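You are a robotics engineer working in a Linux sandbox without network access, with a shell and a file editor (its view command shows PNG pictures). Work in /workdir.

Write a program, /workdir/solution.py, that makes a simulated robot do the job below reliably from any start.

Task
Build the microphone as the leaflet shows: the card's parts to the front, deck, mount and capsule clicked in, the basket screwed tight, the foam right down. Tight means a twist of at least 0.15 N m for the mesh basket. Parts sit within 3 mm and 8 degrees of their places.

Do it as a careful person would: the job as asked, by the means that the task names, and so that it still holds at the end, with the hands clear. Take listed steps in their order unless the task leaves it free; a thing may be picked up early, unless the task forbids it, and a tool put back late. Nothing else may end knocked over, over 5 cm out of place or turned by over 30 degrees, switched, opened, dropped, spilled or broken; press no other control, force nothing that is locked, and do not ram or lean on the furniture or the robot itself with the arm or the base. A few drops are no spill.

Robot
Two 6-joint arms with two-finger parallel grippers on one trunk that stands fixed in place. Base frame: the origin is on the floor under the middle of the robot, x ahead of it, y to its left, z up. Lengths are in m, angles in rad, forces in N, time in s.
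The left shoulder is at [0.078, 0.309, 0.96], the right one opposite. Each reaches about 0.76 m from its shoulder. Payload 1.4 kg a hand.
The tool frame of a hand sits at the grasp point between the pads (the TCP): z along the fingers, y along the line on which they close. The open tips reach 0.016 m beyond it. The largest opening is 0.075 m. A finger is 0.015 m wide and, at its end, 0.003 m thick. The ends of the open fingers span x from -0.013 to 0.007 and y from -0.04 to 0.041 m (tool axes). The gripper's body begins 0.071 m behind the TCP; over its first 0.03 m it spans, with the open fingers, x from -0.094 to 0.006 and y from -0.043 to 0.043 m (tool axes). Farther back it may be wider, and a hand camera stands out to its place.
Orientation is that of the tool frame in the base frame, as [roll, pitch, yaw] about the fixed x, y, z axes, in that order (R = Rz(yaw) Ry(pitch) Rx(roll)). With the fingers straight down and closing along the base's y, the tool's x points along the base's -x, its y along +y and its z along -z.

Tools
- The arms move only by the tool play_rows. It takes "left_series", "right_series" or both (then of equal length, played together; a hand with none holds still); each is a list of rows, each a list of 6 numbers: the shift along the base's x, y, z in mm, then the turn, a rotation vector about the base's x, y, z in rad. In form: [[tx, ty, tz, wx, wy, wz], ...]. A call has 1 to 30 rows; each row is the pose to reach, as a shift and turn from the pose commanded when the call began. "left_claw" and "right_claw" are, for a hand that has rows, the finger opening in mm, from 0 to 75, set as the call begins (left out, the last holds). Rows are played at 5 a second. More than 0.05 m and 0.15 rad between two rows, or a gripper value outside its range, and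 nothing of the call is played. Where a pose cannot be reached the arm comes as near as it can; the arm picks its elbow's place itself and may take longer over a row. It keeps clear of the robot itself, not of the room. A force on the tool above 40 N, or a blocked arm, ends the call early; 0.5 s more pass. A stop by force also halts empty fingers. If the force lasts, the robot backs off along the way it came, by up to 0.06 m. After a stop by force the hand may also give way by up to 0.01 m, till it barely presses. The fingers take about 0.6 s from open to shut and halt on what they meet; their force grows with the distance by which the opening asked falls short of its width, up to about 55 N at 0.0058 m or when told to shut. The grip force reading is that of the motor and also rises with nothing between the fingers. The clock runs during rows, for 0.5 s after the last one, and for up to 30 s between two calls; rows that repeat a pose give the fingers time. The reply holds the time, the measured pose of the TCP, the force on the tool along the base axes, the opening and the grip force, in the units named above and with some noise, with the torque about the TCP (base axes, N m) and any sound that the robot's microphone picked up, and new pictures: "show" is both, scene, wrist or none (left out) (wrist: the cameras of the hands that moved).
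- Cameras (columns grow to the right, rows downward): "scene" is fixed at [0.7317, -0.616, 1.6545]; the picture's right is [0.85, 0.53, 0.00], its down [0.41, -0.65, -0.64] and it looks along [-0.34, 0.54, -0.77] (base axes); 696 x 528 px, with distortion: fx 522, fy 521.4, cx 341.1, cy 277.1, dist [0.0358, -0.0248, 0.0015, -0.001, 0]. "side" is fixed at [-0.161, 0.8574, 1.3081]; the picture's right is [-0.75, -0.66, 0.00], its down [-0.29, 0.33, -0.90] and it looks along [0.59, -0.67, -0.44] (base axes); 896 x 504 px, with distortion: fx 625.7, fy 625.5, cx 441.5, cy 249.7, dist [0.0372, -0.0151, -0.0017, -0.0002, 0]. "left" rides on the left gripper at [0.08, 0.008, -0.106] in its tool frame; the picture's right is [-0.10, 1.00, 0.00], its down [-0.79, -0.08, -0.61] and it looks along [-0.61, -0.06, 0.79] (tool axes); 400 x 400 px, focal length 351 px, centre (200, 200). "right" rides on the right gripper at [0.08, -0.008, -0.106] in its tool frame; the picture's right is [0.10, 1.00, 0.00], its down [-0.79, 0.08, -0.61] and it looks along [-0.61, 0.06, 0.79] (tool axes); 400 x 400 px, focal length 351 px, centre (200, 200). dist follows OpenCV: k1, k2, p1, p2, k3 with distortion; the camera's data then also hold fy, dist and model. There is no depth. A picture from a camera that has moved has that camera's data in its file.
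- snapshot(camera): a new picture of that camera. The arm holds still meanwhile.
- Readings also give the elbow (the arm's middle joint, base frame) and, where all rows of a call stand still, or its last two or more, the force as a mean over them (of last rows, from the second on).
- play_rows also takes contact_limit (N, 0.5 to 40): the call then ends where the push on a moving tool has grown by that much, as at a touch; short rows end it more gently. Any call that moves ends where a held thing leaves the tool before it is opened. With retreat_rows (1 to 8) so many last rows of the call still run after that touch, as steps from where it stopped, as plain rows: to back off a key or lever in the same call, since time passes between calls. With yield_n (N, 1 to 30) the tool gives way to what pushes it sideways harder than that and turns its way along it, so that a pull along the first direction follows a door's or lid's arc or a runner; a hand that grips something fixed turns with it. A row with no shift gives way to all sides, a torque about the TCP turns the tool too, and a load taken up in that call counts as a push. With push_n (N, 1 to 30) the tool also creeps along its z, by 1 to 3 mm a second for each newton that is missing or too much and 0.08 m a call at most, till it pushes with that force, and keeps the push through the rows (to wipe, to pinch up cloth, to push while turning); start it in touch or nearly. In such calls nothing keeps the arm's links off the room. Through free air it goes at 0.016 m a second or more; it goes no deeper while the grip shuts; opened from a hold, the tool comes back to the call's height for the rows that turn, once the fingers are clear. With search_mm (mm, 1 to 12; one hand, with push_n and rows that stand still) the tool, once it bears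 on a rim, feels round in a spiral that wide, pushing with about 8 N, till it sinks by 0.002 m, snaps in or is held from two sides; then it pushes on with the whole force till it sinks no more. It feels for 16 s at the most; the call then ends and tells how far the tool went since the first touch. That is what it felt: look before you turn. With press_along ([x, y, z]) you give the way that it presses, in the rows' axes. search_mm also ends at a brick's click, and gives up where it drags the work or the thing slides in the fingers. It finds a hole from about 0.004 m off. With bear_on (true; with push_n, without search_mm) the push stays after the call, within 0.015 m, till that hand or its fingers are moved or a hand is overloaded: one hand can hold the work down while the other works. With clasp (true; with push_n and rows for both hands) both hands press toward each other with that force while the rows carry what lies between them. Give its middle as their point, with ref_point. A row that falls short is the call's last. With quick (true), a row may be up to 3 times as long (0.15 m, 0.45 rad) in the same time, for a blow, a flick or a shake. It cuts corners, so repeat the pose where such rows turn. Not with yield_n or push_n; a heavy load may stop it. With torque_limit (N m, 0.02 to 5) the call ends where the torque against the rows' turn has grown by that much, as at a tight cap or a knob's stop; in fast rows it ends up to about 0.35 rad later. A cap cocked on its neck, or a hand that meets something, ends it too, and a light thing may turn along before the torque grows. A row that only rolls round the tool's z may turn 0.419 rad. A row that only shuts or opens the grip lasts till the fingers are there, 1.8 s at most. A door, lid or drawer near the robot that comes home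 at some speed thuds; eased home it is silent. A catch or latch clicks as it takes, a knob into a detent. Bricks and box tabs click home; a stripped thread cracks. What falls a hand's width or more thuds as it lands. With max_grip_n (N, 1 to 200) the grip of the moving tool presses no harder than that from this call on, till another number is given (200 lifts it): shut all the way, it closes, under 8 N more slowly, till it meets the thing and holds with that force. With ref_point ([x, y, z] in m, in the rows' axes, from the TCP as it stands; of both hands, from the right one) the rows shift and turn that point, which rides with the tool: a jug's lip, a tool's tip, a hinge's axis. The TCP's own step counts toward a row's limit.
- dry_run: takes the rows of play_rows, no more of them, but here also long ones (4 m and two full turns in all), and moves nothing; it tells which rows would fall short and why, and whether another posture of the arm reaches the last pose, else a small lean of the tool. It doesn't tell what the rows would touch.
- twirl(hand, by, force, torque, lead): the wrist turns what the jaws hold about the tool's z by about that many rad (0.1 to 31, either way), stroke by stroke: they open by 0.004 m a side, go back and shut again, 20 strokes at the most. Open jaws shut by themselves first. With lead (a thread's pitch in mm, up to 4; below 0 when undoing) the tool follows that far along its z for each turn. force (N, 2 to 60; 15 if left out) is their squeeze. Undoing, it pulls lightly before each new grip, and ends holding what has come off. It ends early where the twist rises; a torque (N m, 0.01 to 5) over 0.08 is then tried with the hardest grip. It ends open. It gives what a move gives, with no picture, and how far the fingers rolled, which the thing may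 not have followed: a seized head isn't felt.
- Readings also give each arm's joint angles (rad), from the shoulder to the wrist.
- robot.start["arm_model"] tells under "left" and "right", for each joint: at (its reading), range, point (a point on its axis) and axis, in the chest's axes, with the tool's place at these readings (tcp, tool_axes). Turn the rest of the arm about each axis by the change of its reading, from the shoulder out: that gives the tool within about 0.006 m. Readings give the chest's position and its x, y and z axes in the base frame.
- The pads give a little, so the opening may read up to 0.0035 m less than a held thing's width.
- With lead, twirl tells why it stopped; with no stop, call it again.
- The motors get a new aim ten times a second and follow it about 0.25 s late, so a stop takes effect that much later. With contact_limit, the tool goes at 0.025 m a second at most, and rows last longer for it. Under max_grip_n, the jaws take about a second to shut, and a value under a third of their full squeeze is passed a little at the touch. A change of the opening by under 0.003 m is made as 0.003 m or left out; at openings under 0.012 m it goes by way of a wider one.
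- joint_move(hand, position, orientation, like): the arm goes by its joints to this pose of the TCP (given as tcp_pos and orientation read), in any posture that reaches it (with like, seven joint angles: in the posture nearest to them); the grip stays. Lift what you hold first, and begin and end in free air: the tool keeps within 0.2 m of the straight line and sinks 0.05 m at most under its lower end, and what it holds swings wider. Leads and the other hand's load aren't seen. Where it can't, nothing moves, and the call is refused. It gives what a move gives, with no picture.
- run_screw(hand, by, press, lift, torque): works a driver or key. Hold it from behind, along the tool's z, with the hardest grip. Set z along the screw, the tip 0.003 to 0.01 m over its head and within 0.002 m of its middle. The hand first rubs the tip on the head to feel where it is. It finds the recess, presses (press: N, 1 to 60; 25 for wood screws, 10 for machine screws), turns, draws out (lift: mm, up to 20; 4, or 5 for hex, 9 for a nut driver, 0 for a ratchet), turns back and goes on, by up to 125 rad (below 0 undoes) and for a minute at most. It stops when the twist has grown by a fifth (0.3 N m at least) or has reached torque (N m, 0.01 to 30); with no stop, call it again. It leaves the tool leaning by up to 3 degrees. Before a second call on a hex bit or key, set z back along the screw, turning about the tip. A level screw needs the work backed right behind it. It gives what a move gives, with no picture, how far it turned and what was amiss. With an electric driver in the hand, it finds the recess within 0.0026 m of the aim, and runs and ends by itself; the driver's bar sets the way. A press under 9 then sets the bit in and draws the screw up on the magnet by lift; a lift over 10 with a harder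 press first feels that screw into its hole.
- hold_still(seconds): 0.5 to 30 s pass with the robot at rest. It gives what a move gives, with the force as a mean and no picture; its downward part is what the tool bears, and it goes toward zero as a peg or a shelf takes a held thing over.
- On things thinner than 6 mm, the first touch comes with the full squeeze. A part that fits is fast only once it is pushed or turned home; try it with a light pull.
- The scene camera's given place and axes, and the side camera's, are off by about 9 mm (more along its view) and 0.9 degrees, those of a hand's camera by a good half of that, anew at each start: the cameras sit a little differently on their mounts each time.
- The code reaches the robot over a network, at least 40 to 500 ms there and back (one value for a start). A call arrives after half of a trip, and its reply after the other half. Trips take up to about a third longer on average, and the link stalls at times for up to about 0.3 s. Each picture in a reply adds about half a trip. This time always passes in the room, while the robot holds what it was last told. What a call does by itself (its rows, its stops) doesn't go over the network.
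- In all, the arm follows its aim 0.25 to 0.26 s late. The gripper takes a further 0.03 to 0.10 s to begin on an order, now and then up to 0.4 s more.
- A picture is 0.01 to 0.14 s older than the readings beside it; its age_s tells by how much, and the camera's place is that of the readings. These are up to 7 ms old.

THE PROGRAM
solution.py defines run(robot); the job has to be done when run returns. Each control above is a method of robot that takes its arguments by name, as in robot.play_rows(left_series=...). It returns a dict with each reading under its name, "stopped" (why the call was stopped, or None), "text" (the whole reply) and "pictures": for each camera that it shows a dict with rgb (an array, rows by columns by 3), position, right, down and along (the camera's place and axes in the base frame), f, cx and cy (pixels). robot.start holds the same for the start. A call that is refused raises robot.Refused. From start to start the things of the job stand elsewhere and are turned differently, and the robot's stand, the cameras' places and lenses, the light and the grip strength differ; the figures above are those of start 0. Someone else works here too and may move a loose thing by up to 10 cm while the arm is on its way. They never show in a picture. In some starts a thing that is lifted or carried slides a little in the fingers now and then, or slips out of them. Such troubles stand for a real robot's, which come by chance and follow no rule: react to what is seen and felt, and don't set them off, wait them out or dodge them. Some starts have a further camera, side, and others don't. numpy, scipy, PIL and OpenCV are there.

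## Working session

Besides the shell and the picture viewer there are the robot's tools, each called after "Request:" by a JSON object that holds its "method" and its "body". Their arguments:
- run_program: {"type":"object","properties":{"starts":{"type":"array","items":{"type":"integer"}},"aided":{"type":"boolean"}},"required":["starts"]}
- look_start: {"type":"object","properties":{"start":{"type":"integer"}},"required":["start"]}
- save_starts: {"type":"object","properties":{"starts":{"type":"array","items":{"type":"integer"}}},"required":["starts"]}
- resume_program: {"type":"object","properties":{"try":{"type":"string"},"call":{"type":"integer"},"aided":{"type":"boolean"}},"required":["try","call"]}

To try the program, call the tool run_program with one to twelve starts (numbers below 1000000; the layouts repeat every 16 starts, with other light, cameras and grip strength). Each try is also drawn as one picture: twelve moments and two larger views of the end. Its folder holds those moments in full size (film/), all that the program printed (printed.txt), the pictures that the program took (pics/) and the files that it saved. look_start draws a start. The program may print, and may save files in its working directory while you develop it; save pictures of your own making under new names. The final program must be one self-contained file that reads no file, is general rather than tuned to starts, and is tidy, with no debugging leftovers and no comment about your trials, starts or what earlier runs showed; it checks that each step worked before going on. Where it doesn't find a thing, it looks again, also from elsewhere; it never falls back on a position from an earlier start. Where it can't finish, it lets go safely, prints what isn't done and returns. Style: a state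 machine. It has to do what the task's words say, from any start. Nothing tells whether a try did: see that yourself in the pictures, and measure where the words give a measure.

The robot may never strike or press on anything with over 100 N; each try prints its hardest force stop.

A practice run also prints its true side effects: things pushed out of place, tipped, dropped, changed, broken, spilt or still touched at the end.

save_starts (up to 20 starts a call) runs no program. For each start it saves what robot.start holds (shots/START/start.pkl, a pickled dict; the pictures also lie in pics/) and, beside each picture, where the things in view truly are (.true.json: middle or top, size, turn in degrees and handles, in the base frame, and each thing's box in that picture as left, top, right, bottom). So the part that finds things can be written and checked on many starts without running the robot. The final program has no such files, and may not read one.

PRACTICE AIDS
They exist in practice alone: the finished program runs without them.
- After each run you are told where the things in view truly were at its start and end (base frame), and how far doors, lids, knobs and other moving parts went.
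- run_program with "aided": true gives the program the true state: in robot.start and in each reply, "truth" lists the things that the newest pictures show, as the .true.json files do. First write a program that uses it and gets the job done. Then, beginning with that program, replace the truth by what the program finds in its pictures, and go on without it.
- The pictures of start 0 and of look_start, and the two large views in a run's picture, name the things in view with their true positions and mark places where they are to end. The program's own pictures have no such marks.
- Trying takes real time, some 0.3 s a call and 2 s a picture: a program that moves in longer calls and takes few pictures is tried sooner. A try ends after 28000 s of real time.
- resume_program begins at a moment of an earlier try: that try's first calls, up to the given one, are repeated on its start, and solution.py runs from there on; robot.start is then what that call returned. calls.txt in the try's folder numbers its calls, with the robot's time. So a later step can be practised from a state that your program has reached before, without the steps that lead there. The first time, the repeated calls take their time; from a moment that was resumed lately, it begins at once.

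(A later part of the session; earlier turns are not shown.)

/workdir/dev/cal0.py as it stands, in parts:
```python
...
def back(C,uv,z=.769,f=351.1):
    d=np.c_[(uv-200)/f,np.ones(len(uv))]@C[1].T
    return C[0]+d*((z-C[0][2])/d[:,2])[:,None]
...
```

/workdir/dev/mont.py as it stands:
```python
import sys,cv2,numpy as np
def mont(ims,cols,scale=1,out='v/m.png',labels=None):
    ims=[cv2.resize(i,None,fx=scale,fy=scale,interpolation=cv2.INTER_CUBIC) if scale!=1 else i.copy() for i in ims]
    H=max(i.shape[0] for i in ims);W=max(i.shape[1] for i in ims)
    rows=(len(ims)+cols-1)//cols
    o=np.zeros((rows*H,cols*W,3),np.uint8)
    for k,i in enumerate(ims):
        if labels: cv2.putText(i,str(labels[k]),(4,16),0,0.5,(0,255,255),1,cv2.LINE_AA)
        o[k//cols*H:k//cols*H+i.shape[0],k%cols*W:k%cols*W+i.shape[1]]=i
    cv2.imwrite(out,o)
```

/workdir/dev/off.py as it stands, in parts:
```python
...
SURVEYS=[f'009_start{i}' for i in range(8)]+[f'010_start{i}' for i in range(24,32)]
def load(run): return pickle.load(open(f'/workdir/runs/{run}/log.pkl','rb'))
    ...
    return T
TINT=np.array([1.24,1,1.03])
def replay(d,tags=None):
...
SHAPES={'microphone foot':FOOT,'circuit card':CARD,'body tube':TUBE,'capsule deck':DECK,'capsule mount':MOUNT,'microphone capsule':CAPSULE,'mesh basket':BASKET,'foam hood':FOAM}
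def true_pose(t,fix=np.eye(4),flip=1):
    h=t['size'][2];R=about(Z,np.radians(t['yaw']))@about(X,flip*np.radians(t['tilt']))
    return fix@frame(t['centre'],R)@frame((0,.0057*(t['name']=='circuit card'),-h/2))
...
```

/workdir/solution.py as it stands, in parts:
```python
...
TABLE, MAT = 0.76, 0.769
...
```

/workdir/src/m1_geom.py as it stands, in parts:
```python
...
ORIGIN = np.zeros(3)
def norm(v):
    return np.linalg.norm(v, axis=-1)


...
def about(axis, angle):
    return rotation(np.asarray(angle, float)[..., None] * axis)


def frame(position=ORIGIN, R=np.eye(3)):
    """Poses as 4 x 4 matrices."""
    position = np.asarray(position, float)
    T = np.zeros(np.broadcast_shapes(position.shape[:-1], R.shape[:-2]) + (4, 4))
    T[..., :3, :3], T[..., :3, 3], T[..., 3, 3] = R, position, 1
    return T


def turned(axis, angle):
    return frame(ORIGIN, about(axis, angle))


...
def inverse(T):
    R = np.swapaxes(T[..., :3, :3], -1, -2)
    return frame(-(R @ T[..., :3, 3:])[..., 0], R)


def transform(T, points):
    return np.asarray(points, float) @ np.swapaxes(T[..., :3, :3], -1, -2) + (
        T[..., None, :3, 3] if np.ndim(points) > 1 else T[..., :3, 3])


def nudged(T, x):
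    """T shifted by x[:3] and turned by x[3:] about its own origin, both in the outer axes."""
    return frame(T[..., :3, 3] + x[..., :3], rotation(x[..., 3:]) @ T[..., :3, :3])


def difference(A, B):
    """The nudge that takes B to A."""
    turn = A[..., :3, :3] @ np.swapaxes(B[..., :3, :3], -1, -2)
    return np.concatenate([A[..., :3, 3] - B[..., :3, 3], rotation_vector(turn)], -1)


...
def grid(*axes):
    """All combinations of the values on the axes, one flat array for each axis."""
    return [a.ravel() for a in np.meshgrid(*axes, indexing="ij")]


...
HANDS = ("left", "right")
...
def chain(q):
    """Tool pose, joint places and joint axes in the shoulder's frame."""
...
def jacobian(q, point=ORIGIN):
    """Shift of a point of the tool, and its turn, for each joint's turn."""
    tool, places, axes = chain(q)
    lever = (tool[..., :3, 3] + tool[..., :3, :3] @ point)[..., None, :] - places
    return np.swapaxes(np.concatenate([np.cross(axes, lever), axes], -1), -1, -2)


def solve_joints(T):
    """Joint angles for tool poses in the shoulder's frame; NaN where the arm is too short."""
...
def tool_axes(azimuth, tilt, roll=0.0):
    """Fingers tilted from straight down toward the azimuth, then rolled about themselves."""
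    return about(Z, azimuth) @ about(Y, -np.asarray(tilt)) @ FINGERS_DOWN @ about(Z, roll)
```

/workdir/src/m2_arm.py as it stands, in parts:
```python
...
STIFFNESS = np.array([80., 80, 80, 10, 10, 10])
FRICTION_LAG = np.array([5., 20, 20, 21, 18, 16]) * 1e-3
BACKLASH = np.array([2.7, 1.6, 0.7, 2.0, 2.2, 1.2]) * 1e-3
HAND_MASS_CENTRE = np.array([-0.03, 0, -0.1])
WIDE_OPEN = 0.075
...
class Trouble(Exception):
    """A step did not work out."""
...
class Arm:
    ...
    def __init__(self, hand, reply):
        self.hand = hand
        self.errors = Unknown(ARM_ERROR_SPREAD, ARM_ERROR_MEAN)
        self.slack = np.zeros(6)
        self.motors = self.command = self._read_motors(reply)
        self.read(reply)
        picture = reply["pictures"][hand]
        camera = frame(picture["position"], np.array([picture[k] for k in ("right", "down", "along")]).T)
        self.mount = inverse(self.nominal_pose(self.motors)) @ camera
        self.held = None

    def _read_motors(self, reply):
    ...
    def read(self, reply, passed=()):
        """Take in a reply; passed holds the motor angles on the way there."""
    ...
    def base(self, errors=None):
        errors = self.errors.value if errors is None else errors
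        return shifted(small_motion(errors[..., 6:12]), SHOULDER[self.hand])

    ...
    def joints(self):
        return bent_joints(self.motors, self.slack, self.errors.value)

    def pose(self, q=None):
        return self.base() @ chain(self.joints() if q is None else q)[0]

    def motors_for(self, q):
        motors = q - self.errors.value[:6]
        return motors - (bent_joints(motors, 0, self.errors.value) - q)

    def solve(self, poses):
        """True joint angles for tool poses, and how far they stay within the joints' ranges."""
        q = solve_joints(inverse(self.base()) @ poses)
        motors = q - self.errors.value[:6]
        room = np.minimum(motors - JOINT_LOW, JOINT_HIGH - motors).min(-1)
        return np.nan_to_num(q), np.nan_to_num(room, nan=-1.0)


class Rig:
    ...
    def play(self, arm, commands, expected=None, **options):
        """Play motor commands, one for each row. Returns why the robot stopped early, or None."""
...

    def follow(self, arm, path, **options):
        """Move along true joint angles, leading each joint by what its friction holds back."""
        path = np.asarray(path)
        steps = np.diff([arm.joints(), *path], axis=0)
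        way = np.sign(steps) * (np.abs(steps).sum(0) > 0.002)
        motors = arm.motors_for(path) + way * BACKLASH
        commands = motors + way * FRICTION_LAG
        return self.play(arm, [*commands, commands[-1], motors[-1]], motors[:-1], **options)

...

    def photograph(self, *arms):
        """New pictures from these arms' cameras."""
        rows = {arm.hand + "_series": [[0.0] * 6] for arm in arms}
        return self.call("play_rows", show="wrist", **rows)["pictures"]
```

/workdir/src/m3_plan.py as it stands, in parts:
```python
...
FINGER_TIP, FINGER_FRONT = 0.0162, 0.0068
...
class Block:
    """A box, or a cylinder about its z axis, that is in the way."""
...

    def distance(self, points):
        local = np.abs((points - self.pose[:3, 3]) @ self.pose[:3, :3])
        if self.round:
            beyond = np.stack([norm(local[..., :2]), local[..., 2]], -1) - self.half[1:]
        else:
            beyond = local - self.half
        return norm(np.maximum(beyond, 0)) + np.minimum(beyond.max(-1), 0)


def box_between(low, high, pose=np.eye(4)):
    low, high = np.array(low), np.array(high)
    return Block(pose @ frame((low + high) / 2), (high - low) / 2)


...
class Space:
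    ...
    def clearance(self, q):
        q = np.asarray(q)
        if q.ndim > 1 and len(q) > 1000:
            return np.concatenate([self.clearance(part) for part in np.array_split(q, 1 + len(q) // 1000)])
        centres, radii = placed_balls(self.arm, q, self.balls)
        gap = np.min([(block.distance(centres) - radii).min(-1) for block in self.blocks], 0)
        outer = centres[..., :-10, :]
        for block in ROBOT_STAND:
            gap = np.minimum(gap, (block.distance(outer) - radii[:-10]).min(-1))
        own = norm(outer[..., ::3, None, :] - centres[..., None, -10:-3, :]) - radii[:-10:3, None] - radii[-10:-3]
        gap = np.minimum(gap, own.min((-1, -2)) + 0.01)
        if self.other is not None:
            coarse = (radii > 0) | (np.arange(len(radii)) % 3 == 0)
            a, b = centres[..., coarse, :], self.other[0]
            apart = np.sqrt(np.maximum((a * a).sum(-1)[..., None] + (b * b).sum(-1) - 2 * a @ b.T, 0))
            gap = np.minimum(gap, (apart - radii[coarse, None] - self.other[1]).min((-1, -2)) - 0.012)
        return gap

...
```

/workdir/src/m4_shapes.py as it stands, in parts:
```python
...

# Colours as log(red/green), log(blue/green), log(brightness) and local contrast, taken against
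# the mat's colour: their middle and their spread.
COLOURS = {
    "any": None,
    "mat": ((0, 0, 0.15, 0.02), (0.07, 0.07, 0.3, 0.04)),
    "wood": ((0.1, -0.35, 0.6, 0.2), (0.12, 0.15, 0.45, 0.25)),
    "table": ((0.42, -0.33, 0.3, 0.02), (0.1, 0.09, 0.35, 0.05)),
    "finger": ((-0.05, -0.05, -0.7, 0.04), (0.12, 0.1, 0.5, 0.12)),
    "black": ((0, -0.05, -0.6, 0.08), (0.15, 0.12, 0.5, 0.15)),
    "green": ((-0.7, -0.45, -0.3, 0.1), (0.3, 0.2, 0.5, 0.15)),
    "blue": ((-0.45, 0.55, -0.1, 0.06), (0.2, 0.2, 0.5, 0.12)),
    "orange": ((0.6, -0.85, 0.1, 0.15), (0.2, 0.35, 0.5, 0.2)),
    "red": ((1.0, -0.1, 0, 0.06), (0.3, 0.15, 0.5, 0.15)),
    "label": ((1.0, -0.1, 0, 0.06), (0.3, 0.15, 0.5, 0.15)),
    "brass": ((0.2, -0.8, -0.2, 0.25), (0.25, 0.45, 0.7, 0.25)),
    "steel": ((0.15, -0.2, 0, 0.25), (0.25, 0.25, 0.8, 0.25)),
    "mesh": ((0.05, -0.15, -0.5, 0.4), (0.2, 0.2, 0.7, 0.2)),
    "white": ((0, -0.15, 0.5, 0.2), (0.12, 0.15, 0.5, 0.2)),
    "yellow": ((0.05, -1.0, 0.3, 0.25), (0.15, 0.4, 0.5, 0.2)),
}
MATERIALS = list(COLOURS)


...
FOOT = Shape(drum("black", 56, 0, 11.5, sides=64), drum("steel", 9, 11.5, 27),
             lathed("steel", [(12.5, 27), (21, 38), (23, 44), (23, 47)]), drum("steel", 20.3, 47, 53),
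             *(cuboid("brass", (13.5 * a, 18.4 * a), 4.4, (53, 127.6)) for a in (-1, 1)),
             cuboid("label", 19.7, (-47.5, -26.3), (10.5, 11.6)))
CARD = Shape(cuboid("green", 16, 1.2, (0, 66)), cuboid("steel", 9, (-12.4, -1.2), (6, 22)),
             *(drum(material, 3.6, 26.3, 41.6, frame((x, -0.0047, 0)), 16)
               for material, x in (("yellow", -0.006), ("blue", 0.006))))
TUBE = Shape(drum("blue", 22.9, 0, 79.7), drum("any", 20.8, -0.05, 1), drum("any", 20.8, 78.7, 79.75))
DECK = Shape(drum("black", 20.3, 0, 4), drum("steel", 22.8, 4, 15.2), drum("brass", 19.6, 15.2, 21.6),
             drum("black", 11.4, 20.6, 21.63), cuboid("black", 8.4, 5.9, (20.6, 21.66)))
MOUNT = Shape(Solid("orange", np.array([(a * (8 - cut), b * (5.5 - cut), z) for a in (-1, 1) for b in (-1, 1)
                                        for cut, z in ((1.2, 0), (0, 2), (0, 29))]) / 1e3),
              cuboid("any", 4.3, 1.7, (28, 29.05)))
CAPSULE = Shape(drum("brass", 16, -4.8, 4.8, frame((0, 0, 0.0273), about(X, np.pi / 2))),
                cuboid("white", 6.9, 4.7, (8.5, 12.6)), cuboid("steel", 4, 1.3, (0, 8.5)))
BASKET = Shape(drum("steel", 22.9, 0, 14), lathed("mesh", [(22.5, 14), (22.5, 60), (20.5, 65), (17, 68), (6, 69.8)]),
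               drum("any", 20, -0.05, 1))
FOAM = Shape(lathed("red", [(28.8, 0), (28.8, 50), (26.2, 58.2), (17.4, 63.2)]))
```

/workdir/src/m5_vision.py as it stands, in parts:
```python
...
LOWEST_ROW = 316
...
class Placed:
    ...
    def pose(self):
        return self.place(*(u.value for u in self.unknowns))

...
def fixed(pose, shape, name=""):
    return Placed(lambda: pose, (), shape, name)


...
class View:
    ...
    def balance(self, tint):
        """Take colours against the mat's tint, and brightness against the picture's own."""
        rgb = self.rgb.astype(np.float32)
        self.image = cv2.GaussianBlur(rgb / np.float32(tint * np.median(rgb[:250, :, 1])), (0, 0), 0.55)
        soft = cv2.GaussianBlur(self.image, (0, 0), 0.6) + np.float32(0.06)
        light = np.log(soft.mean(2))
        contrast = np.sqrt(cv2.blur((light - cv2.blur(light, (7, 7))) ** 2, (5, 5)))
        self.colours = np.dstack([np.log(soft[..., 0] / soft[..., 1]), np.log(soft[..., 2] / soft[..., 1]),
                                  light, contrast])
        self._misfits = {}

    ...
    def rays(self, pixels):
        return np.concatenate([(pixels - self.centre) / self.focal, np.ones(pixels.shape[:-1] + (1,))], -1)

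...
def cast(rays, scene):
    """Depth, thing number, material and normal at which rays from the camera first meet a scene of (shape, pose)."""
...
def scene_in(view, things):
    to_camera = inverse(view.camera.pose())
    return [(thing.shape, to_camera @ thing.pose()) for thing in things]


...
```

```bash
cd /workdir && cat >> dev/off.py <<'E'
class Flat(View):
    """A cached view with a fixed camera."""
    def __init__(s,c,i,tint=TINT):
        s.focal=c['f'][i];s.centre=np.array([199.5,199.5]);s.rgb=c['rgb'][i];s.camera=fixed(c['cams'][i],None);s.hand=c['hands'][i];s.tag=c['tags'][i]
        s.fing=[fixed(c['tools'][i]@frame(Y*k*c['opening'][i]/2),FINGERS[k],'finger') for k in FINGERS];s.balance(tint)
def cached(run): return pickle.load(open(f'/workdir/cache/{run}.pkl','rb'))
def true_things(c):
    return [fixed(c['board'],BOARD,'board'),fixed(c['board']@frame(RACK_PLACE),RACK,'rack'),fixed(c['board']@frame(HOLDER_PLACE),HOLDER,'holder')]+[fixed(true_pose(c['T'][n],c['fix']),s,n) for n,s in SHAPES.items()]
def labels(v,things,step=2):
    u,w=np.meshgrid(np.arange(0,400,step),np.arange(0,LOWEST_ROW,step));px=np.c_[u.ravel(),w.ravel()]
    d,t,m,n=cast(v.rays(px),scene_in(v,things));return d.reshape(u.shape),t.reshape(u.shape),m.reshape(u.shape)
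E
cat > dev/t13.py <<'E'
exec(open('dev/off.py').read())
np.set_printoptions(precision=2)
S={}
for run in SURVEYS+['004_start0']:
    c=cached(run);th=true_things(c);row={h:[] for h in HANDS};L=[]
    for i in range(len(c['rgb'])):
        v=Flat(c,i);d,t,m=labels(v,th+v.fing);key=np.float32(t*32+m);k=np.ones((3,3),np.uint8);inner=(cv2.erode(key,k)==cv2.dilate(key,k))
        rgb=v.rgb[:LOWEST_ROW:2,::2].astype(float);mat=inner&(m==1)
        if mat.sum()>500: row[v.hand].append([*np.median(rgb[mat],0),np.median(v.rgb[:250,:,1]),v.rgb[...,1].mean()]);L.append((v,t,m,inner,np.median(rgb[mat],0)))
    for h in HANDS:
        a=np.array(row[h]);g=a[:,1]
        if run[-1] in '0159': print(run,h,'tint',np.median(a[:,:3]/g[:,None],0),np.std(a[:,:3]/g[:,None],0)[[0,2]],'G',g.mean().round(),np.std(np.log(g)).round(2),'G/med',np.log(g/a[:,3]).mean().round(2),np.log(g/a[:,3]).std().round(2),'mean',a[:,4].mean().round(),np.log(a[:,4]).std().round(2))
E
python3 dev/t13.py
```

```text
009_start0 left tint [1.31 1.   1.06] [0.01 0.01] G 96.0 0.04 G/med 0.17 0.08 mean 75.0 0.08
009_start0 right tint [1.31 1.   1.04] [0.   0.01] G 101.0 0.04 G/med 0.3 0.08 mean 74.0 0.02
009_start1 left tint [1.27 1.   1.01] [0.01 0.  ] G 99.0 0.06 G/med 0.37 0.14 mean 69.0 0.1
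009_start1 right tint [1.27 1.   1.03] [0.02 0.02] G 80.0 0.04 G/med 0.11 0.04 mean 67.0 0.04
009_start5 left tint [1.14 1.   1.09] [0.02 0.01] G 100.0 0.06 G/med 0.22 0.06 mean 74.0 0.04
009_start5 right tint [1.2  1.   1.03] [0.02 0.03] G 88.0 0.1 G/med 0.19 0.12 mean 64.0 0.09
010_start25 left tint [1.26 1.   1.05] [0.01 0.02] G 94.0 0.05 G/med 0.22 0.08 mean 69.0 0.07
010_start25 right tint [1.26 1.   1.  ] [0.02 0.04] G 90.0 0.09 G/med 0.12 0.09 mean 71.0 0.07
010_start29 left tint [1.28 1.   1.1 ] [0.01 0.  ] G 109.0 0.08 G/med 0.22 0.05 mean 77.0 0.07
010_start29 right tint [1.31 1.   1.04] [0.02 0.03] G 78.0 0.07 G/med 0.15 0.1 mean 59.0 0.03
010_start30 left tint [1.21 1.   1.02] [0.02 0.03] G 84.0 0.09 G/med 0.21 0.09 mean 66.0 0.07
010_start30 right tint [1.25 1.   0.99] [0.03 0.04] G 86.0 0.06 G/med 0.13 0.11 mean 72.0 0.03
010_start31 left tint [1.21 1.   1.12] [0.01 0.  ] G 114.0 0.03 G/med 0.27 0.07 mean 79.0 0.05
010_start31 right tint [1.26 1.   1.08] [0.01 0.03] G 94.0 0.1 G/med 0.17 0.16 mean 69.0 0.05Traceback (most recent call last):
  File "/workdir/dev/t13.py", line 11, in <module>
    a=np.array(row[h]);g=a[:,1]
                         ~^^^^^
IndexError: too many indices for array: array is 1-dimensional, but 2 were indexed
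```

```bash
cd /workdir && python3 - <<'E'
s=open('src/m5_vision.py').read()
s=s.replace('''        """Take colours against the mat's tint, and brightness against the picture's own."""
        rgb = self.rgb.astype(np.float32)
        self.image = cv2.GaussianBlur(rgb / np.float32(tint * np.median(rgb[:250, :, 1])), (0, 0), 0.55)
''','''        """Take colours against the one that the mat has in this camera."""
        self.image = cv2.GaussianBlur(self.rgb / np.float32(tint), (0, 0), 0.55)
''')
open('src/m5_vision.py','w').write(s)
s=open('dev/off.py').read()
s=s.replace('TINT=np.array([1.24,1,1.03])','TINT=np.array([116.,93,97])')
s+='''def flat_views(c):
    V=[Flat(c,i) for i in range(len(c['rgb']))]
    if 'tint' in c:
        for v in V: v.balance(c['tint'][v.hand])
    return V
'''
open('dev/off.py','w').write(s)
E
cat > dev/t13.py <<'E'
exec(open('dev/off.py').read())
np.set_printoptions(precision=2)
S={}
for run in SURVEYS+['004_start0']:
    c=cached(run);th=true_things(c);row={h:[] for h in HANDS};L=[]
    for i in range(len(c['rgb'])):
        v=Flat(c,i);d,t,m=labels(v,th+v.fing);key=np.float32(t*32+m);k=np.ones((3,3),np.uint8);inner=(cv2.erode(key,k)==cv2.dilate(key,k))
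        rgb=v.rgb[:LOWEST_ROW:2,::2].astype(float);mat=inner&(m==1)
        if mat.sum()>500: row[v.hand].append(np.median(rgb[mat],0))
        L.append((v,t,m,inner))
    c['tint']={h:np.median(row[h],0) if row[h] else TINT for h in HANDS};pickle.dump(c,open(f'cache/{run}.pkl','wb'))
    for v,t,m,inner in L:
        v.balance(c['tint'][v.hand]);F=v.colours[:LOWEST_ROW:2,::2];names=[x.name for x in th+v.fing]
        for a,b in set(zip(t[inner],m[inner])):
            if a>=0 and b>0:
                x=F[inner&(t==a)&(m==b)];S.setdefault((MATERIALS[b],names[a][-8:]),[]).append(x[np.random.permutation(len(x))[:150]])
        cam=v.camera.pose();u,w=np.meshgrid(np.arange(0,400,2),np.arange(0,LOWEST_ROW,2));r=v.rays(np.dstack([u,w]))@cam[:3,:3].T;p=cam[:3,3]+r*((TABLE-cam[2,3])/r[...,2:]);l=transform(inverse(c['board']),p)
        tb=inner&(t<0)&(r[...,2]<0)&(l[...,0]>-.14)&(l[...,0]<.08)&(np.abs(l[...,1])<.33)
        if tb.sum(): x=F[tb];S.setdefault(('table',''),[]).append(x[np.random.permutation(len(x))[:150]])
S={k:np.vstack(x) for k,x in S.items()};pickle.dump(S,open('cache/colours.pkl','wb'))
for k in sorted(S):
    x=S[k];q=np.percentile(x,[7,50,93],0);print(k,len(x),q[1],'lo',q[0],'hi',q[2])
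E
python3 dev/t13.py
```

```text
('black', 'one foot') 24496 [ 0.12 -0.01 -0.55  0.03] lo [-0.05 -0.11 -1.15  0.01] hi [ 0.26  0.08 -0.23  0.21]
('black', 'ule deck') 2102 [ 0.24 -0.02 -1.45  0.23] lo [-0.03 -0.15 -2.25  0.02] hi [0.47 0.05 0.13 0.38]
('blue', 'ody tube') 14943 [-0.43  0.62 -0.28  0.02] lo [-0.61  0.06 -0.89  0.01] hi [0.04 0.73 0.1  0.1 ]
('blue', 'uit card') 223 [-0.32  0.55 -0.42  0.12] lo [-0.53  0.01 -0.99  0.01] hi [-0.    0.66  0.09  0.24]
('brass', ' capsule') 11986 [ 0.32 -0.79 -0.3   0.07] lo [-0.07 -1.27 -0.72  0.01] hi [ 0.73 -0.11  0.37  0.19]
('brass', 'one foot') 12316 [ 0.36 -0.8  -0.52  0.1 ] lo [ 0.05 -1.36 -1.04  0.02] hi [ 0.62 -0.15  0.11  0.26]
('brass', 'ule deck') 4243 [ 0.45 -0.86 -0.32  0.09] lo [-0.01 -1.07 -0.7   0.02] hi [ 0.71 -0.06  0.2   0.24]
('finger', 'finger') 62700 [ 0.11 -0.12 -0.87  0.02] lo [-0.07 -0.28 -1.26  0.01] hi [ 0.25  0.03 -0.28  0.11]
('green', 'uit card') 13357 [-0.59 -0.55 -0.18  0.02] lo [-0.88 -0.67 -0.83  0.  ] hi [-0.01 -0.28  0.12  0.15]
('label', 'one foot') 8182 [ 0.84 -0.08 -0.01  0.11] lo [ 0.16 -0.23 -0.58  0.04] hi [1.61 0.06 0.59 0.2 ]
('mat', 'board') 31350 [-0.    0.    0.06  0.01] lo [-0.06 -0.12 -0.28  0.  ] hi [0.06 0.06 0.27 0.05]
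('mesh', 'h basket') 19934 [ 0.12 -0.08 -0.35  0.18] lo [-0.06 -0.26 -1.2   0.03] hi [0.49 0.05 0.34 0.39]
('orange', 'le mount') 4480 [ 0.58 -0.99 -0.07  0.05] lo [ 0.37 -1.32 -0.63  0.01] hi [ 0.72 -0.57  0.29  0.19]
('red', 'oam hood') 15426 [ 0.96 -0.06 -0.09  0.01] lo [ 0.27 -0.21 -1.06  0.  ] hi [1.33 0.05 0.27 0.07]
('steel', ' capsule') 119 [ 0.2  -0.01  0.25  0.12] lo [-0.08 -0.11 -0.08  0.06] hi [0.57 0.08 0.68 0.34]
('steel', 'h basket') 7763 [ 0.02 -0.07 -0.31  0.1 ] lo [-0.11 -0.21 -1.01  0.01] hi [0.28 0.05 0.37 0.32]
('steel', 'one foot') 17279 [ 0.23 -0.14 -0.08  0.08] lo [-0.03 -0.3  -0.95  0.01] hi [0.56 0.03 0.48 0.21]
('steel', 'uit card') 1067 [-0.04  0.01 -0.38  0.05] lo [-0.08 -0.18 -0.79  0.01] hi [0.21 0.06 0.18 0.2 ]
('steel', 'ule deck') 3147 [ 0.03 -0.11 -0.26  0.11] lo [-0.09 -0.22 -0.71  0.04] hi [ 0.17 -0.02  0.26  0.24]
('table', '') 29925 [ 0.39 -0.36 -0.05  0.01] lo [ 0.18 -0.55 -0.54  0.01] hi [ 0.52 -0.18  0.3   0.1 ]
('white', ' capsule') 95 [ 0.05 -0.13  0.32  0.11] lo [-0.09 -0.69 -0.29  0.02] hi [ 0.28 -0.02  0.69  0.23]
('wood', 'board') 26687 [ 0.15 -0.36  0.46  0.1 ] lo [-0.04 -0.46 -0.1   0.04] hi [ 0.24 -0.24  0.69  0.16]
('wood', 'holder') 7110 [ 0.16 -0.37  0.15  0.1 ] lo [-0.08 -0.53 -0.72  0.02] hi [ 0.32 -0.03  0.58  0.28]
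('wood', 'rack') 9199 [ 0.16 -0.4  -0.07  0.13] lo [ 0.07 -0.53 -0.68  0.03] hi [ 0.3  -0.28  0.4   0.29]
('yellow', 'uit card') 242 [ 0.19 -1.   -0.26  0.12] lo [-0.05 -1.27 -0.69  0.02] hi [0.3  0.01 0.21 0.24]
```

```bash
cd /workdir && python3 - <<'E'
s=open('src/m4_shapes.py').read()
old=s[s.index('# Colours as log'):s.index('MATERIALS = list')]
new='''# Colours as log(red/green), log(blue/green), log(brightness) and local contrast, taken against
# the mat's colour: their middle and their spread.
MAT_COLOUR = np.array([116., 93, 97])
COLOURS = {
    "any": None,
    "mat": ((0, 0, 0.03, 0.01), (0.06, 0.07, 0.25, 0.03)),
    "wood": ((0.15, -0.37, 0.2, 0.12), (0.1, 0.12, 0.45, 0.1)),
    "table": ((0.39, -0.36, -0.05, 0.02), (0.11, 0.11, 0.32, 0.04)),
    "finger": ((0.1, -0.12, -0.8, 0.03), (0.12, 0.12, 0.4, 0.05)),
    "black": ((0.12, -0.02, -0.9, 0.05), (0.15, 0.1, 0.65, 0.1)),
    "green": ((-0.55, -0.53, -0.25, 0.04), (0.27, 0.15, 0.4, 0.06)),
    "blue": ((-0.4, 0.58, -0.3, 0.03), (0.18, 0.2, 0.4, 0.05)),
    "orange": ((0.57, -0.97, -0.1, 0.07), (0.14, 0.27, 0.35, 0.07)),
    "red": ((0.9, -0.07, -0.2, 0.02), (0.35, 0.1, 0.5, 0.04)),
    "label": ((0.85, -0.08, 0, 0.11), (0.5, 0.12, 0.45, 0.07)),
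    "brass": ((0.36, -0.8, -0.35, 0.1), (0.24, 0.4, 0.45, 0.09)),
    "steel": ((0.13, -0.11, -0.2, 0.11), (0.2, 0.13, 0.55, 0.1)),
    "mesh": ((0.15, -0.09, -0.4, 0.2), (0.2, 0.12, 0.55, 0.12)),
    "white": ((0.07, -0.1, 0.3, 0.12), (0.13, 0.14, 0.4, 0.08)),
    "yellow": ((0.19, -1.0, -0.2, 0.12), (0.14, 0.35, 0.4, 0.08)),
}
'''
s=s.replace(old,new);open('src/m4_shapes.py','w').write(s)

s=open('src/m2_arm.py').read()
s=s.replace('''        self.slack = np.zeros(6)
''','''        self.slack = np.zeros(6)
        self.trim = np.eye(4)
        self.lag = np.array([FRICTION_LAG, FRICTION_LAG])
''')
s=s.replace('''        self.held = None
''','''        self.held, self.grip = None, np.eye(4)
''')
s=s.replace('''        return self.base() @ chain(self.joints() if q is None else q)[0]
''','''        return self.base() @ chain(self.joints() if q is None else q)[0] @ self.trim
''')
s=s.replace('''        q = solve_joints(inverse(self.base()) @ poses)
''','''        q = solve_joints(inverse(self.base()) @ poses @ inverse(self.trim))
''')
old=s[s.index('    def follow(self'):s.index('    def photograph')]
new='''    def follow(self, arm, path, push=None, free=True, **options):
        """Move along true joint angles, leading each joint by what its friction holds back.

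        push is a force and torque on the tool's surroundings, for each row, to be kept up at the end.
        After a free move, what the joints fell short by improves the estimate of their friction.
        """
        path = np.asarray(path)
        steps = np.diff([arm.joints(), *path], axis=0)
        way = np.sign(steps) * (np.abs(steps).sum(0) > 0.0015)
        motors = arm.motors_for(path) + np.where(way == 0, -arm.slack, way * BACKLASH)
        commands = motors + np.where(way > 0, arm.lag[0], arm.lag[1]) * way
        if push is not None:
            commands += np.einsum("...ij,...i->...j", jacobian(path), push) / STIFFNESS
        rest = [commands[-1]] * 2 + [motors[-1]] * (push is None)
        stopped = self.play(arm, [*commands, *rest], motors[:-1], **options)
        if free and push is None and not stopped:
            short = np.clip((motors[-1] - arm.motors) * way[-1], -0.01, 0.01)
            arm.lag = np.clip(arm.lag + 0.7 * short * [way[-1] > 0, way[-1] < 0], -0.005, 0.045)
        return stopped

    def glide(self, arm, goal, step=0.01, **options):
        """Move the tool to a pose in a straight line."""
        start = arm.pose()
        change = difference(goal, start)
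        rows = 2 + int((norm(change[:3]) + 0.1 * norm(change[3:])) / step)
        t = np.linspace(0, 1, rows + 1)[1:, None]
        path, room = arm.solve(nudged(start, change * (1.5 * t - 0.5 * t ** 3)))
        if room.min() < -0.03:
            raise Trouble("a pose is out of reach")
        return self.follow(arm, path, **options)

    def settle(self, arm, goal, point=ORIGIN, tolerance=0.0005, tries=8):
        """Bring a point of the tool to its place by small steps of as few joints as will do."""
        weight = np.array([1, 1, 0.7, 0.03, 0.03, 0.03])
        for _ in range(tries):
            error = difference(goal @ frame(point), arm.pose() @ frame(point)) * weight
            J = jacobian(arm.joints(), point) * weight[:, None]
            used = J * JOINT_SETS[:, None]
            steps = np.linalg.solve(np.swapaxes(used, 1, 2) @ used + 1e-5 * np.eye(6), (error @ used)[..., None])[..., 0]
            left = np.hypot(norm(steps @ J.T - error), norm(JOINT_SETS * norm(J.T) * JOINT_JERK))
            if norm(error) < max(tolerance, left.min()):
                break
            self.follow(arm, [arm.joints() + steps[left.argmin()]])
        return norm(difference(goal @ frame(point), arm.pose() @ frame(point))[:3])

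    def relax(self, arm):
        """Take the strain out of the joints."""
        self.play(arm, np.linspace(arm.command, arm.motors, 4)[1:])

    def grip(self, arm, opening, force=200, rows=1):
        options = {arm.hand + "_claw": float(np.clip(opening, 0, WIDE_OPEN) * 1e3), "max_grip_n": force}
        return self.play(arm, [arm.command] * rows, **options)

'''
s=s.replace(old,new)
s=s.replace('''HAND_MASS_CENTRE =''','''JOINT_JERK = np.array([1., 2, 2, 2.5, 2.5, 2.5]) * 1e-3
JOINT_SETS = np.array(list(itertools.product((0., 1.), repeat=6)))[1:]
HAND_MASS_CENTRE =''')
open('src/m2_arm.py','w').write(s)

s=open('src/m3_plan.py').read()
s=s.replace('''    def distance(self, points):''','''    def moved(self, pose):
        return Block(pose @ self.pose, self.half, self.round)

    def skin(self):
        """Points on the block's edges and sides."""
        if self.round:
            angle = np.linspace(0, 2 * np.pi, 12, endpoint=False)
            ring = np.c_[np.cos(angle), np.sin(angle)]
        else:
            ring = np.array(list(itertools.product((-1, 0, 1), repeat=2)))
        levels = np.linspace(-1, 1, 2 + int(self.half[2] / 0.015))
        return transform(self.pose, np.array([(*point, z) for point in ring for z in levels]) * self.half)

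    def distance(self, points):''')
s=s.replace('''        gap = np.min([(block.distance(centres) - radii).min(-1) for block in self.blocks], 0)
''','''        gap = np.full(q.shape[:-1], 0.1)
        for block in self.blocks:
            near = block.distance(centres[..., 0, :]) < 0.45 if block.half.max() < 0.1 else gap > -1
            gap[near] = np.minimum(gap[near], (block.distance(centres[near]) - radii).min(-1))
''')
open('src/m3_plan.py','w').write(s)
E
cat > src/m6_parts.py <<'E'


# ----------------------------------------------------------------------------- the kit

ALL_ROUND = np.arange(12) * np.pi / 6
ACROSS_WIDTH, ACROSS_FACES = np.array([0.5, -0.5]) * np.pi, np.array([0, np.pi])
TIP_HALF = 0.0068


def hold_rows(width, azimuth, tilt, along, height, penalty):
    """Holds with the middle of the fingertips at a height, and so far beyond the part's axis."""
    axes = tool_axes(azimuth, tilt)
    tips = np.c_[along * np.cos(azimuth), along * np.sin(azimuth), height]
    poses = frame(tips - axes[..., 2] * FINGER_TIP, axes)
    return [(pose, width / 1e3, abs(t), penalty) for pose, t in zip(poses, tilt)]


def from_above(width, azimuths, floor, overlap, penalty=0.0):
    """Holds whose fingers come down to a floor and cover so much of the part above it; lengths in mm."""
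    azimuth, tilt = grid(azimuths, np.radians(np.arange(-30, 51, 10)))
    along = overlap / 2e3 * np.tan(tilt - 0.3)
    return hold_rows(width, azimuth, tilt, along, floor / 1e3 + TIP_HALF * np.abs(np.sin(tilt)), penalty)


def from_aside(width, azimuths, height, past, penalty=0.0, sides=(-1, 1)):
    """Holds whose fingers reach so far past the part's axis at a height; lengths in mm."""
    azimuth, side, tilt = grid(azimuths, sides, np.radians(np.arange(50, 111, 10)))
    along = side * (past / 1e3 - TIP_HALF * np.abs(np.cos(tilt)))
    return hold_rows(width, azimuth, side * tilt, along, np.full(len(tilt), height / 1e3), penalty)


def post(radius, low, high, pose=np.eye(4)):
    return Block(pose @ frame(Z * (low + high) / 2e3), np.array([radius, radius, (high - low) / 2]) / 1e3, True)


def brick(x, y, z):
    limits = np.array([(-a, a) if np.isscalar(a) else a for a in (x, y, z)]) / 1e3
    return box_between(limits[:, 0], limits[:, 1])


def lying(height, axis=X, angle=np.pi / 2, middle=0.0):
    """The pose of a part that is tipped over, with its point at z = middle so high above the ground; in mm."""
    return frame(Z * height / 1e3, about(axis, angle)) @ frame(-Z * middle / 1e3)


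class Part:
    """One part of the microphone: how it looks, how to hold it and where it belongs.

    It sits on its base at the height seat. It meets its guide when entry above that, and stays in the
    guide by itself when engaged above that; all three in mm. turns lists the poses that leave it unchanged.
    """

    def __init__(self, name, shape, hull, holds, turns, rests, base=None, seat=0, entry=0, engaged=0, squeeze=25):
        self.name, self.shape, self.hull, self.turns, self.rests = name, shape, hull, np.array(turns), rests
        self.holds, self.widths, self.tilts, self.penalties = map(np.array, zip(*holds))
        self.base, self.squeeze = base, squeeze
        self.seat, self.entry, self.engaged = seat / 1e3, entry / 1e3, engaged / 1e3
        self.skin = np.vstack([block.skin() for block in hull])
        self.pose = None

    def home(self):
        return self.base.pose @ frame(Z * self.seat)

    def balls(self, pose):
        return np.c_[transform(pose, self.skin), np.zeros(len(self.skin))]


def kit():
    """The parts in the leaflet's order."""
    standing, half_turns, all_turns = np.eye(4), turned(Z, ACROSS_FACES), turned(Z, ALL_ROUND)
    foot = Part("foot", FOOT, [post(56, 0, 11.6), post(23, 11.6, 53), brick((13.5, 18.4), 4.4, (53, 128)),
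                               brick((-18.4, -13.5), 4.4, (53, 128))],
                from_above(36.8, ACROSS_WIDTH, 98, 24), [standing], [standing], squeeze=40)
    card = Part("card", CARD, [brick(16, 1.2, (0, 66)), brick(9.6, (-12.4, 0), (6, 42))],
                from_above(2.4, ACROSS_FACES, 55, 10) + from_above(32, ACROSS_WIDTH, 42, 20, 0.5)
                + from_aside(32, ACROSS_WIDTH, 38, 4.2) + from_aside(32, ACROSS_WIDTH, 30, 6, 0.3),
                [standing], [lying(8, X, np.radians(104), 38)], foot, 53, 75, 58, 20)
    tube = Part("tube", TUBE, [post(23, 0, 80)],
                from_above(45.8, ALL_ROUND, 54, 24) + from_aside(45.8, ALL_ROUND, 56, 12),
                [*all_turns, *(all_turns @ frame(Z * 0.0797, about(X, np.pi)))], [standing, lying(23, middle=40)],
                foot, 47, 81, 0)
    deck = Part("deck", DECK, [post(23, 0, 15.2), post(19.6, 15.2, 21.6)], from_above(45.6, ALL_ROUND, 6.5, 8),
                half_turns, [standing], tube, 76, 4, 2, 50)
    mount = Part("mount", MOUNT, [brick(8, 5.5, (0, 29))],
                 from_above(16, ACROSS_WIDTH, 16, 12) + from_above(11, ACROSS_FACES, 16, 12)
                 + from_aside(16, ACROSS_WIDTH, 21, 3.7) + from_aside(11, ACROSS_FACES, 21, 6),
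                 half_turns, [standing, lying(5.5, middle=15)], deck, 9, 12.6, 6, 50)
    capsule = Part("capsule", CAPSULE, [post(16, -4.8, 4.8, frame(Z * 0.0273, about(X, np.pi / 2))), brick(7, 4.7, (0, 13))],
                   from_above(32, ACROSS_WIDTH, 19, 16) + from_above(9.6, ACROSS_FACES, 24, 16, 0.5)
                   + from_aside(32, ACROSS_WIDTH, 27, 3),
                   half_turns, [lying(4.8, middle=22)], mount, 20.5, 8.5, 4, 40)
    basket = Part("basket", BASKET, [post(23, 0, 70)],
                  from_above(45, ALL_ROUND, 40, 20) + from_aside(45, ALL_ROUND, 42, 12),
                  all_turns, [standing, lying(23, middle=35)], deck, 15.2, 58, 7)
    foam = Part("foam", FOAM, [post(29, 0, 64)],
                from_above(57.6, ALL_ROUND, 30, 20) + from_aside(57.6, ALL_ROUND, 35, 14),
                all_turns, [standing, lying(29, middle=32)], basket, 12, 58, 40, 15)
    return [foot, card, tube, deck, mount, capsule, basket, foam]
E
grep -n "def clearance" -A22 src/m3_plan.py | head -40; python3 - <<'E'
import pickle
d=pickle.load(open('/workdir/runs/006_start11/log.pkl','rb'))
r=d['log'][-1]['reply'];print([k for k in r]);print(r['text'][-600:])
E
```

```text
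92:    def clearance(self, q):
93-        q = np.asarray(q)
94-        if q.ndim > 1 and len(q) > 1000:
95-            return np.concatenate([self.clearance(part) for part in np.array_split(q, 1 + len(q) // 1000)])
96-        centres, radii = placed_balls(self.arm, q, self.balls)
97-        gap = np.full(q.shape[:-1], 0.1)
98-        for block in self.blocks:
99-            near = block.distance(centres[..., 0, :]) < 0.45 if block.half.max() < 0.1 else gap > -1
100-            gap[near] = np.minimum(gap[near], (block.distance(centres[near]) - radii).min(-1))
101-        outer = centres[..., :-10, :]
102-        for block in ROBOT_STAND:
103-            gap = np.minimum(gap, (block.distance(outer) - radii[:-10]).min(-1))
104-        own = norm(outer[..., ::3, None, :] - centres[..., None, -10:-3, :]) - radii[:-10:3, None] - radii[-10:-3]
105-        gap = np.minimum(gap, own.min((-1, -2)) + 0.01)
106-        if self.other is not None:
107-            coarse = (radii > 0) | (np.arange(len(radii)) % 3 == 0)
108-            a, b = centres[..., coarse, :], self.other[0]
109-            apart = np.sqrt(np.maximum((a * a).sum(-1)[..., None] + (b * b).sum(-1) - 2 * a @ b.T, 0))
110-            gap = np.minimum(gap, (apart - radii[coarse, None] - self.other[1]).min((-1, -2)) - 0.012)
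111-        return gap
112-
113-    def is_free(self, a, b, margin):
114-        """Whether the straight joint path keeps the margin, which may be less close to its ends."""
['stopped', 'text', 'clock', 'left_tcp_pos', 'left_orientation', 'left_contact_force', 'left_wrist_torque', 'left_grip_width', 'left_gripper_force', 'left_joint angles', 'left_elbow', 'right_tcp_pos', 'right_orientation', 'right_contact_force', 'right_wrist_torque', 'right_grip_width', 'right_gripper_force', 'right_joint angles', 'right_elbow', "right joints allow a turn about the tool's z of", 'chest position', 'chest axes', 'stops so far', 'truth', 'pictures']
eft_joint angles: [-0.307, -0.291, 0.0, 1.997, 1.428, 1.576, -0.298]
left_elbow: [0.007, 0.2829, 1.213]
right_tcp_pos: [0.5629, -0.1239, 1.0388]
right_orientation: [3.049, 1.23, -2.925]
right_contact_force: [-0.6, -0.3, -4.1]
right_wrist_torque: [0.09, -0.1, -0.02]
right_grip_width: 0.0
right_gripper_force: 42.7
right_joint angles: [0.34, 0.211, 0.0, 1.833, -0.134, 1.595, 0.042]
right_elbow: [0.1308, -0.2749, 1.2181]
right joints allow a turn about the tool's z of: [1.92, -2.094]
chest position: [0.0002, 0.0, 0.96]
chest axes: [[1.0, 0.0, 0.0], [0.0, 1.0, 0.0], [0.0, 0.0, 1.0]]
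stops so far: 1
```

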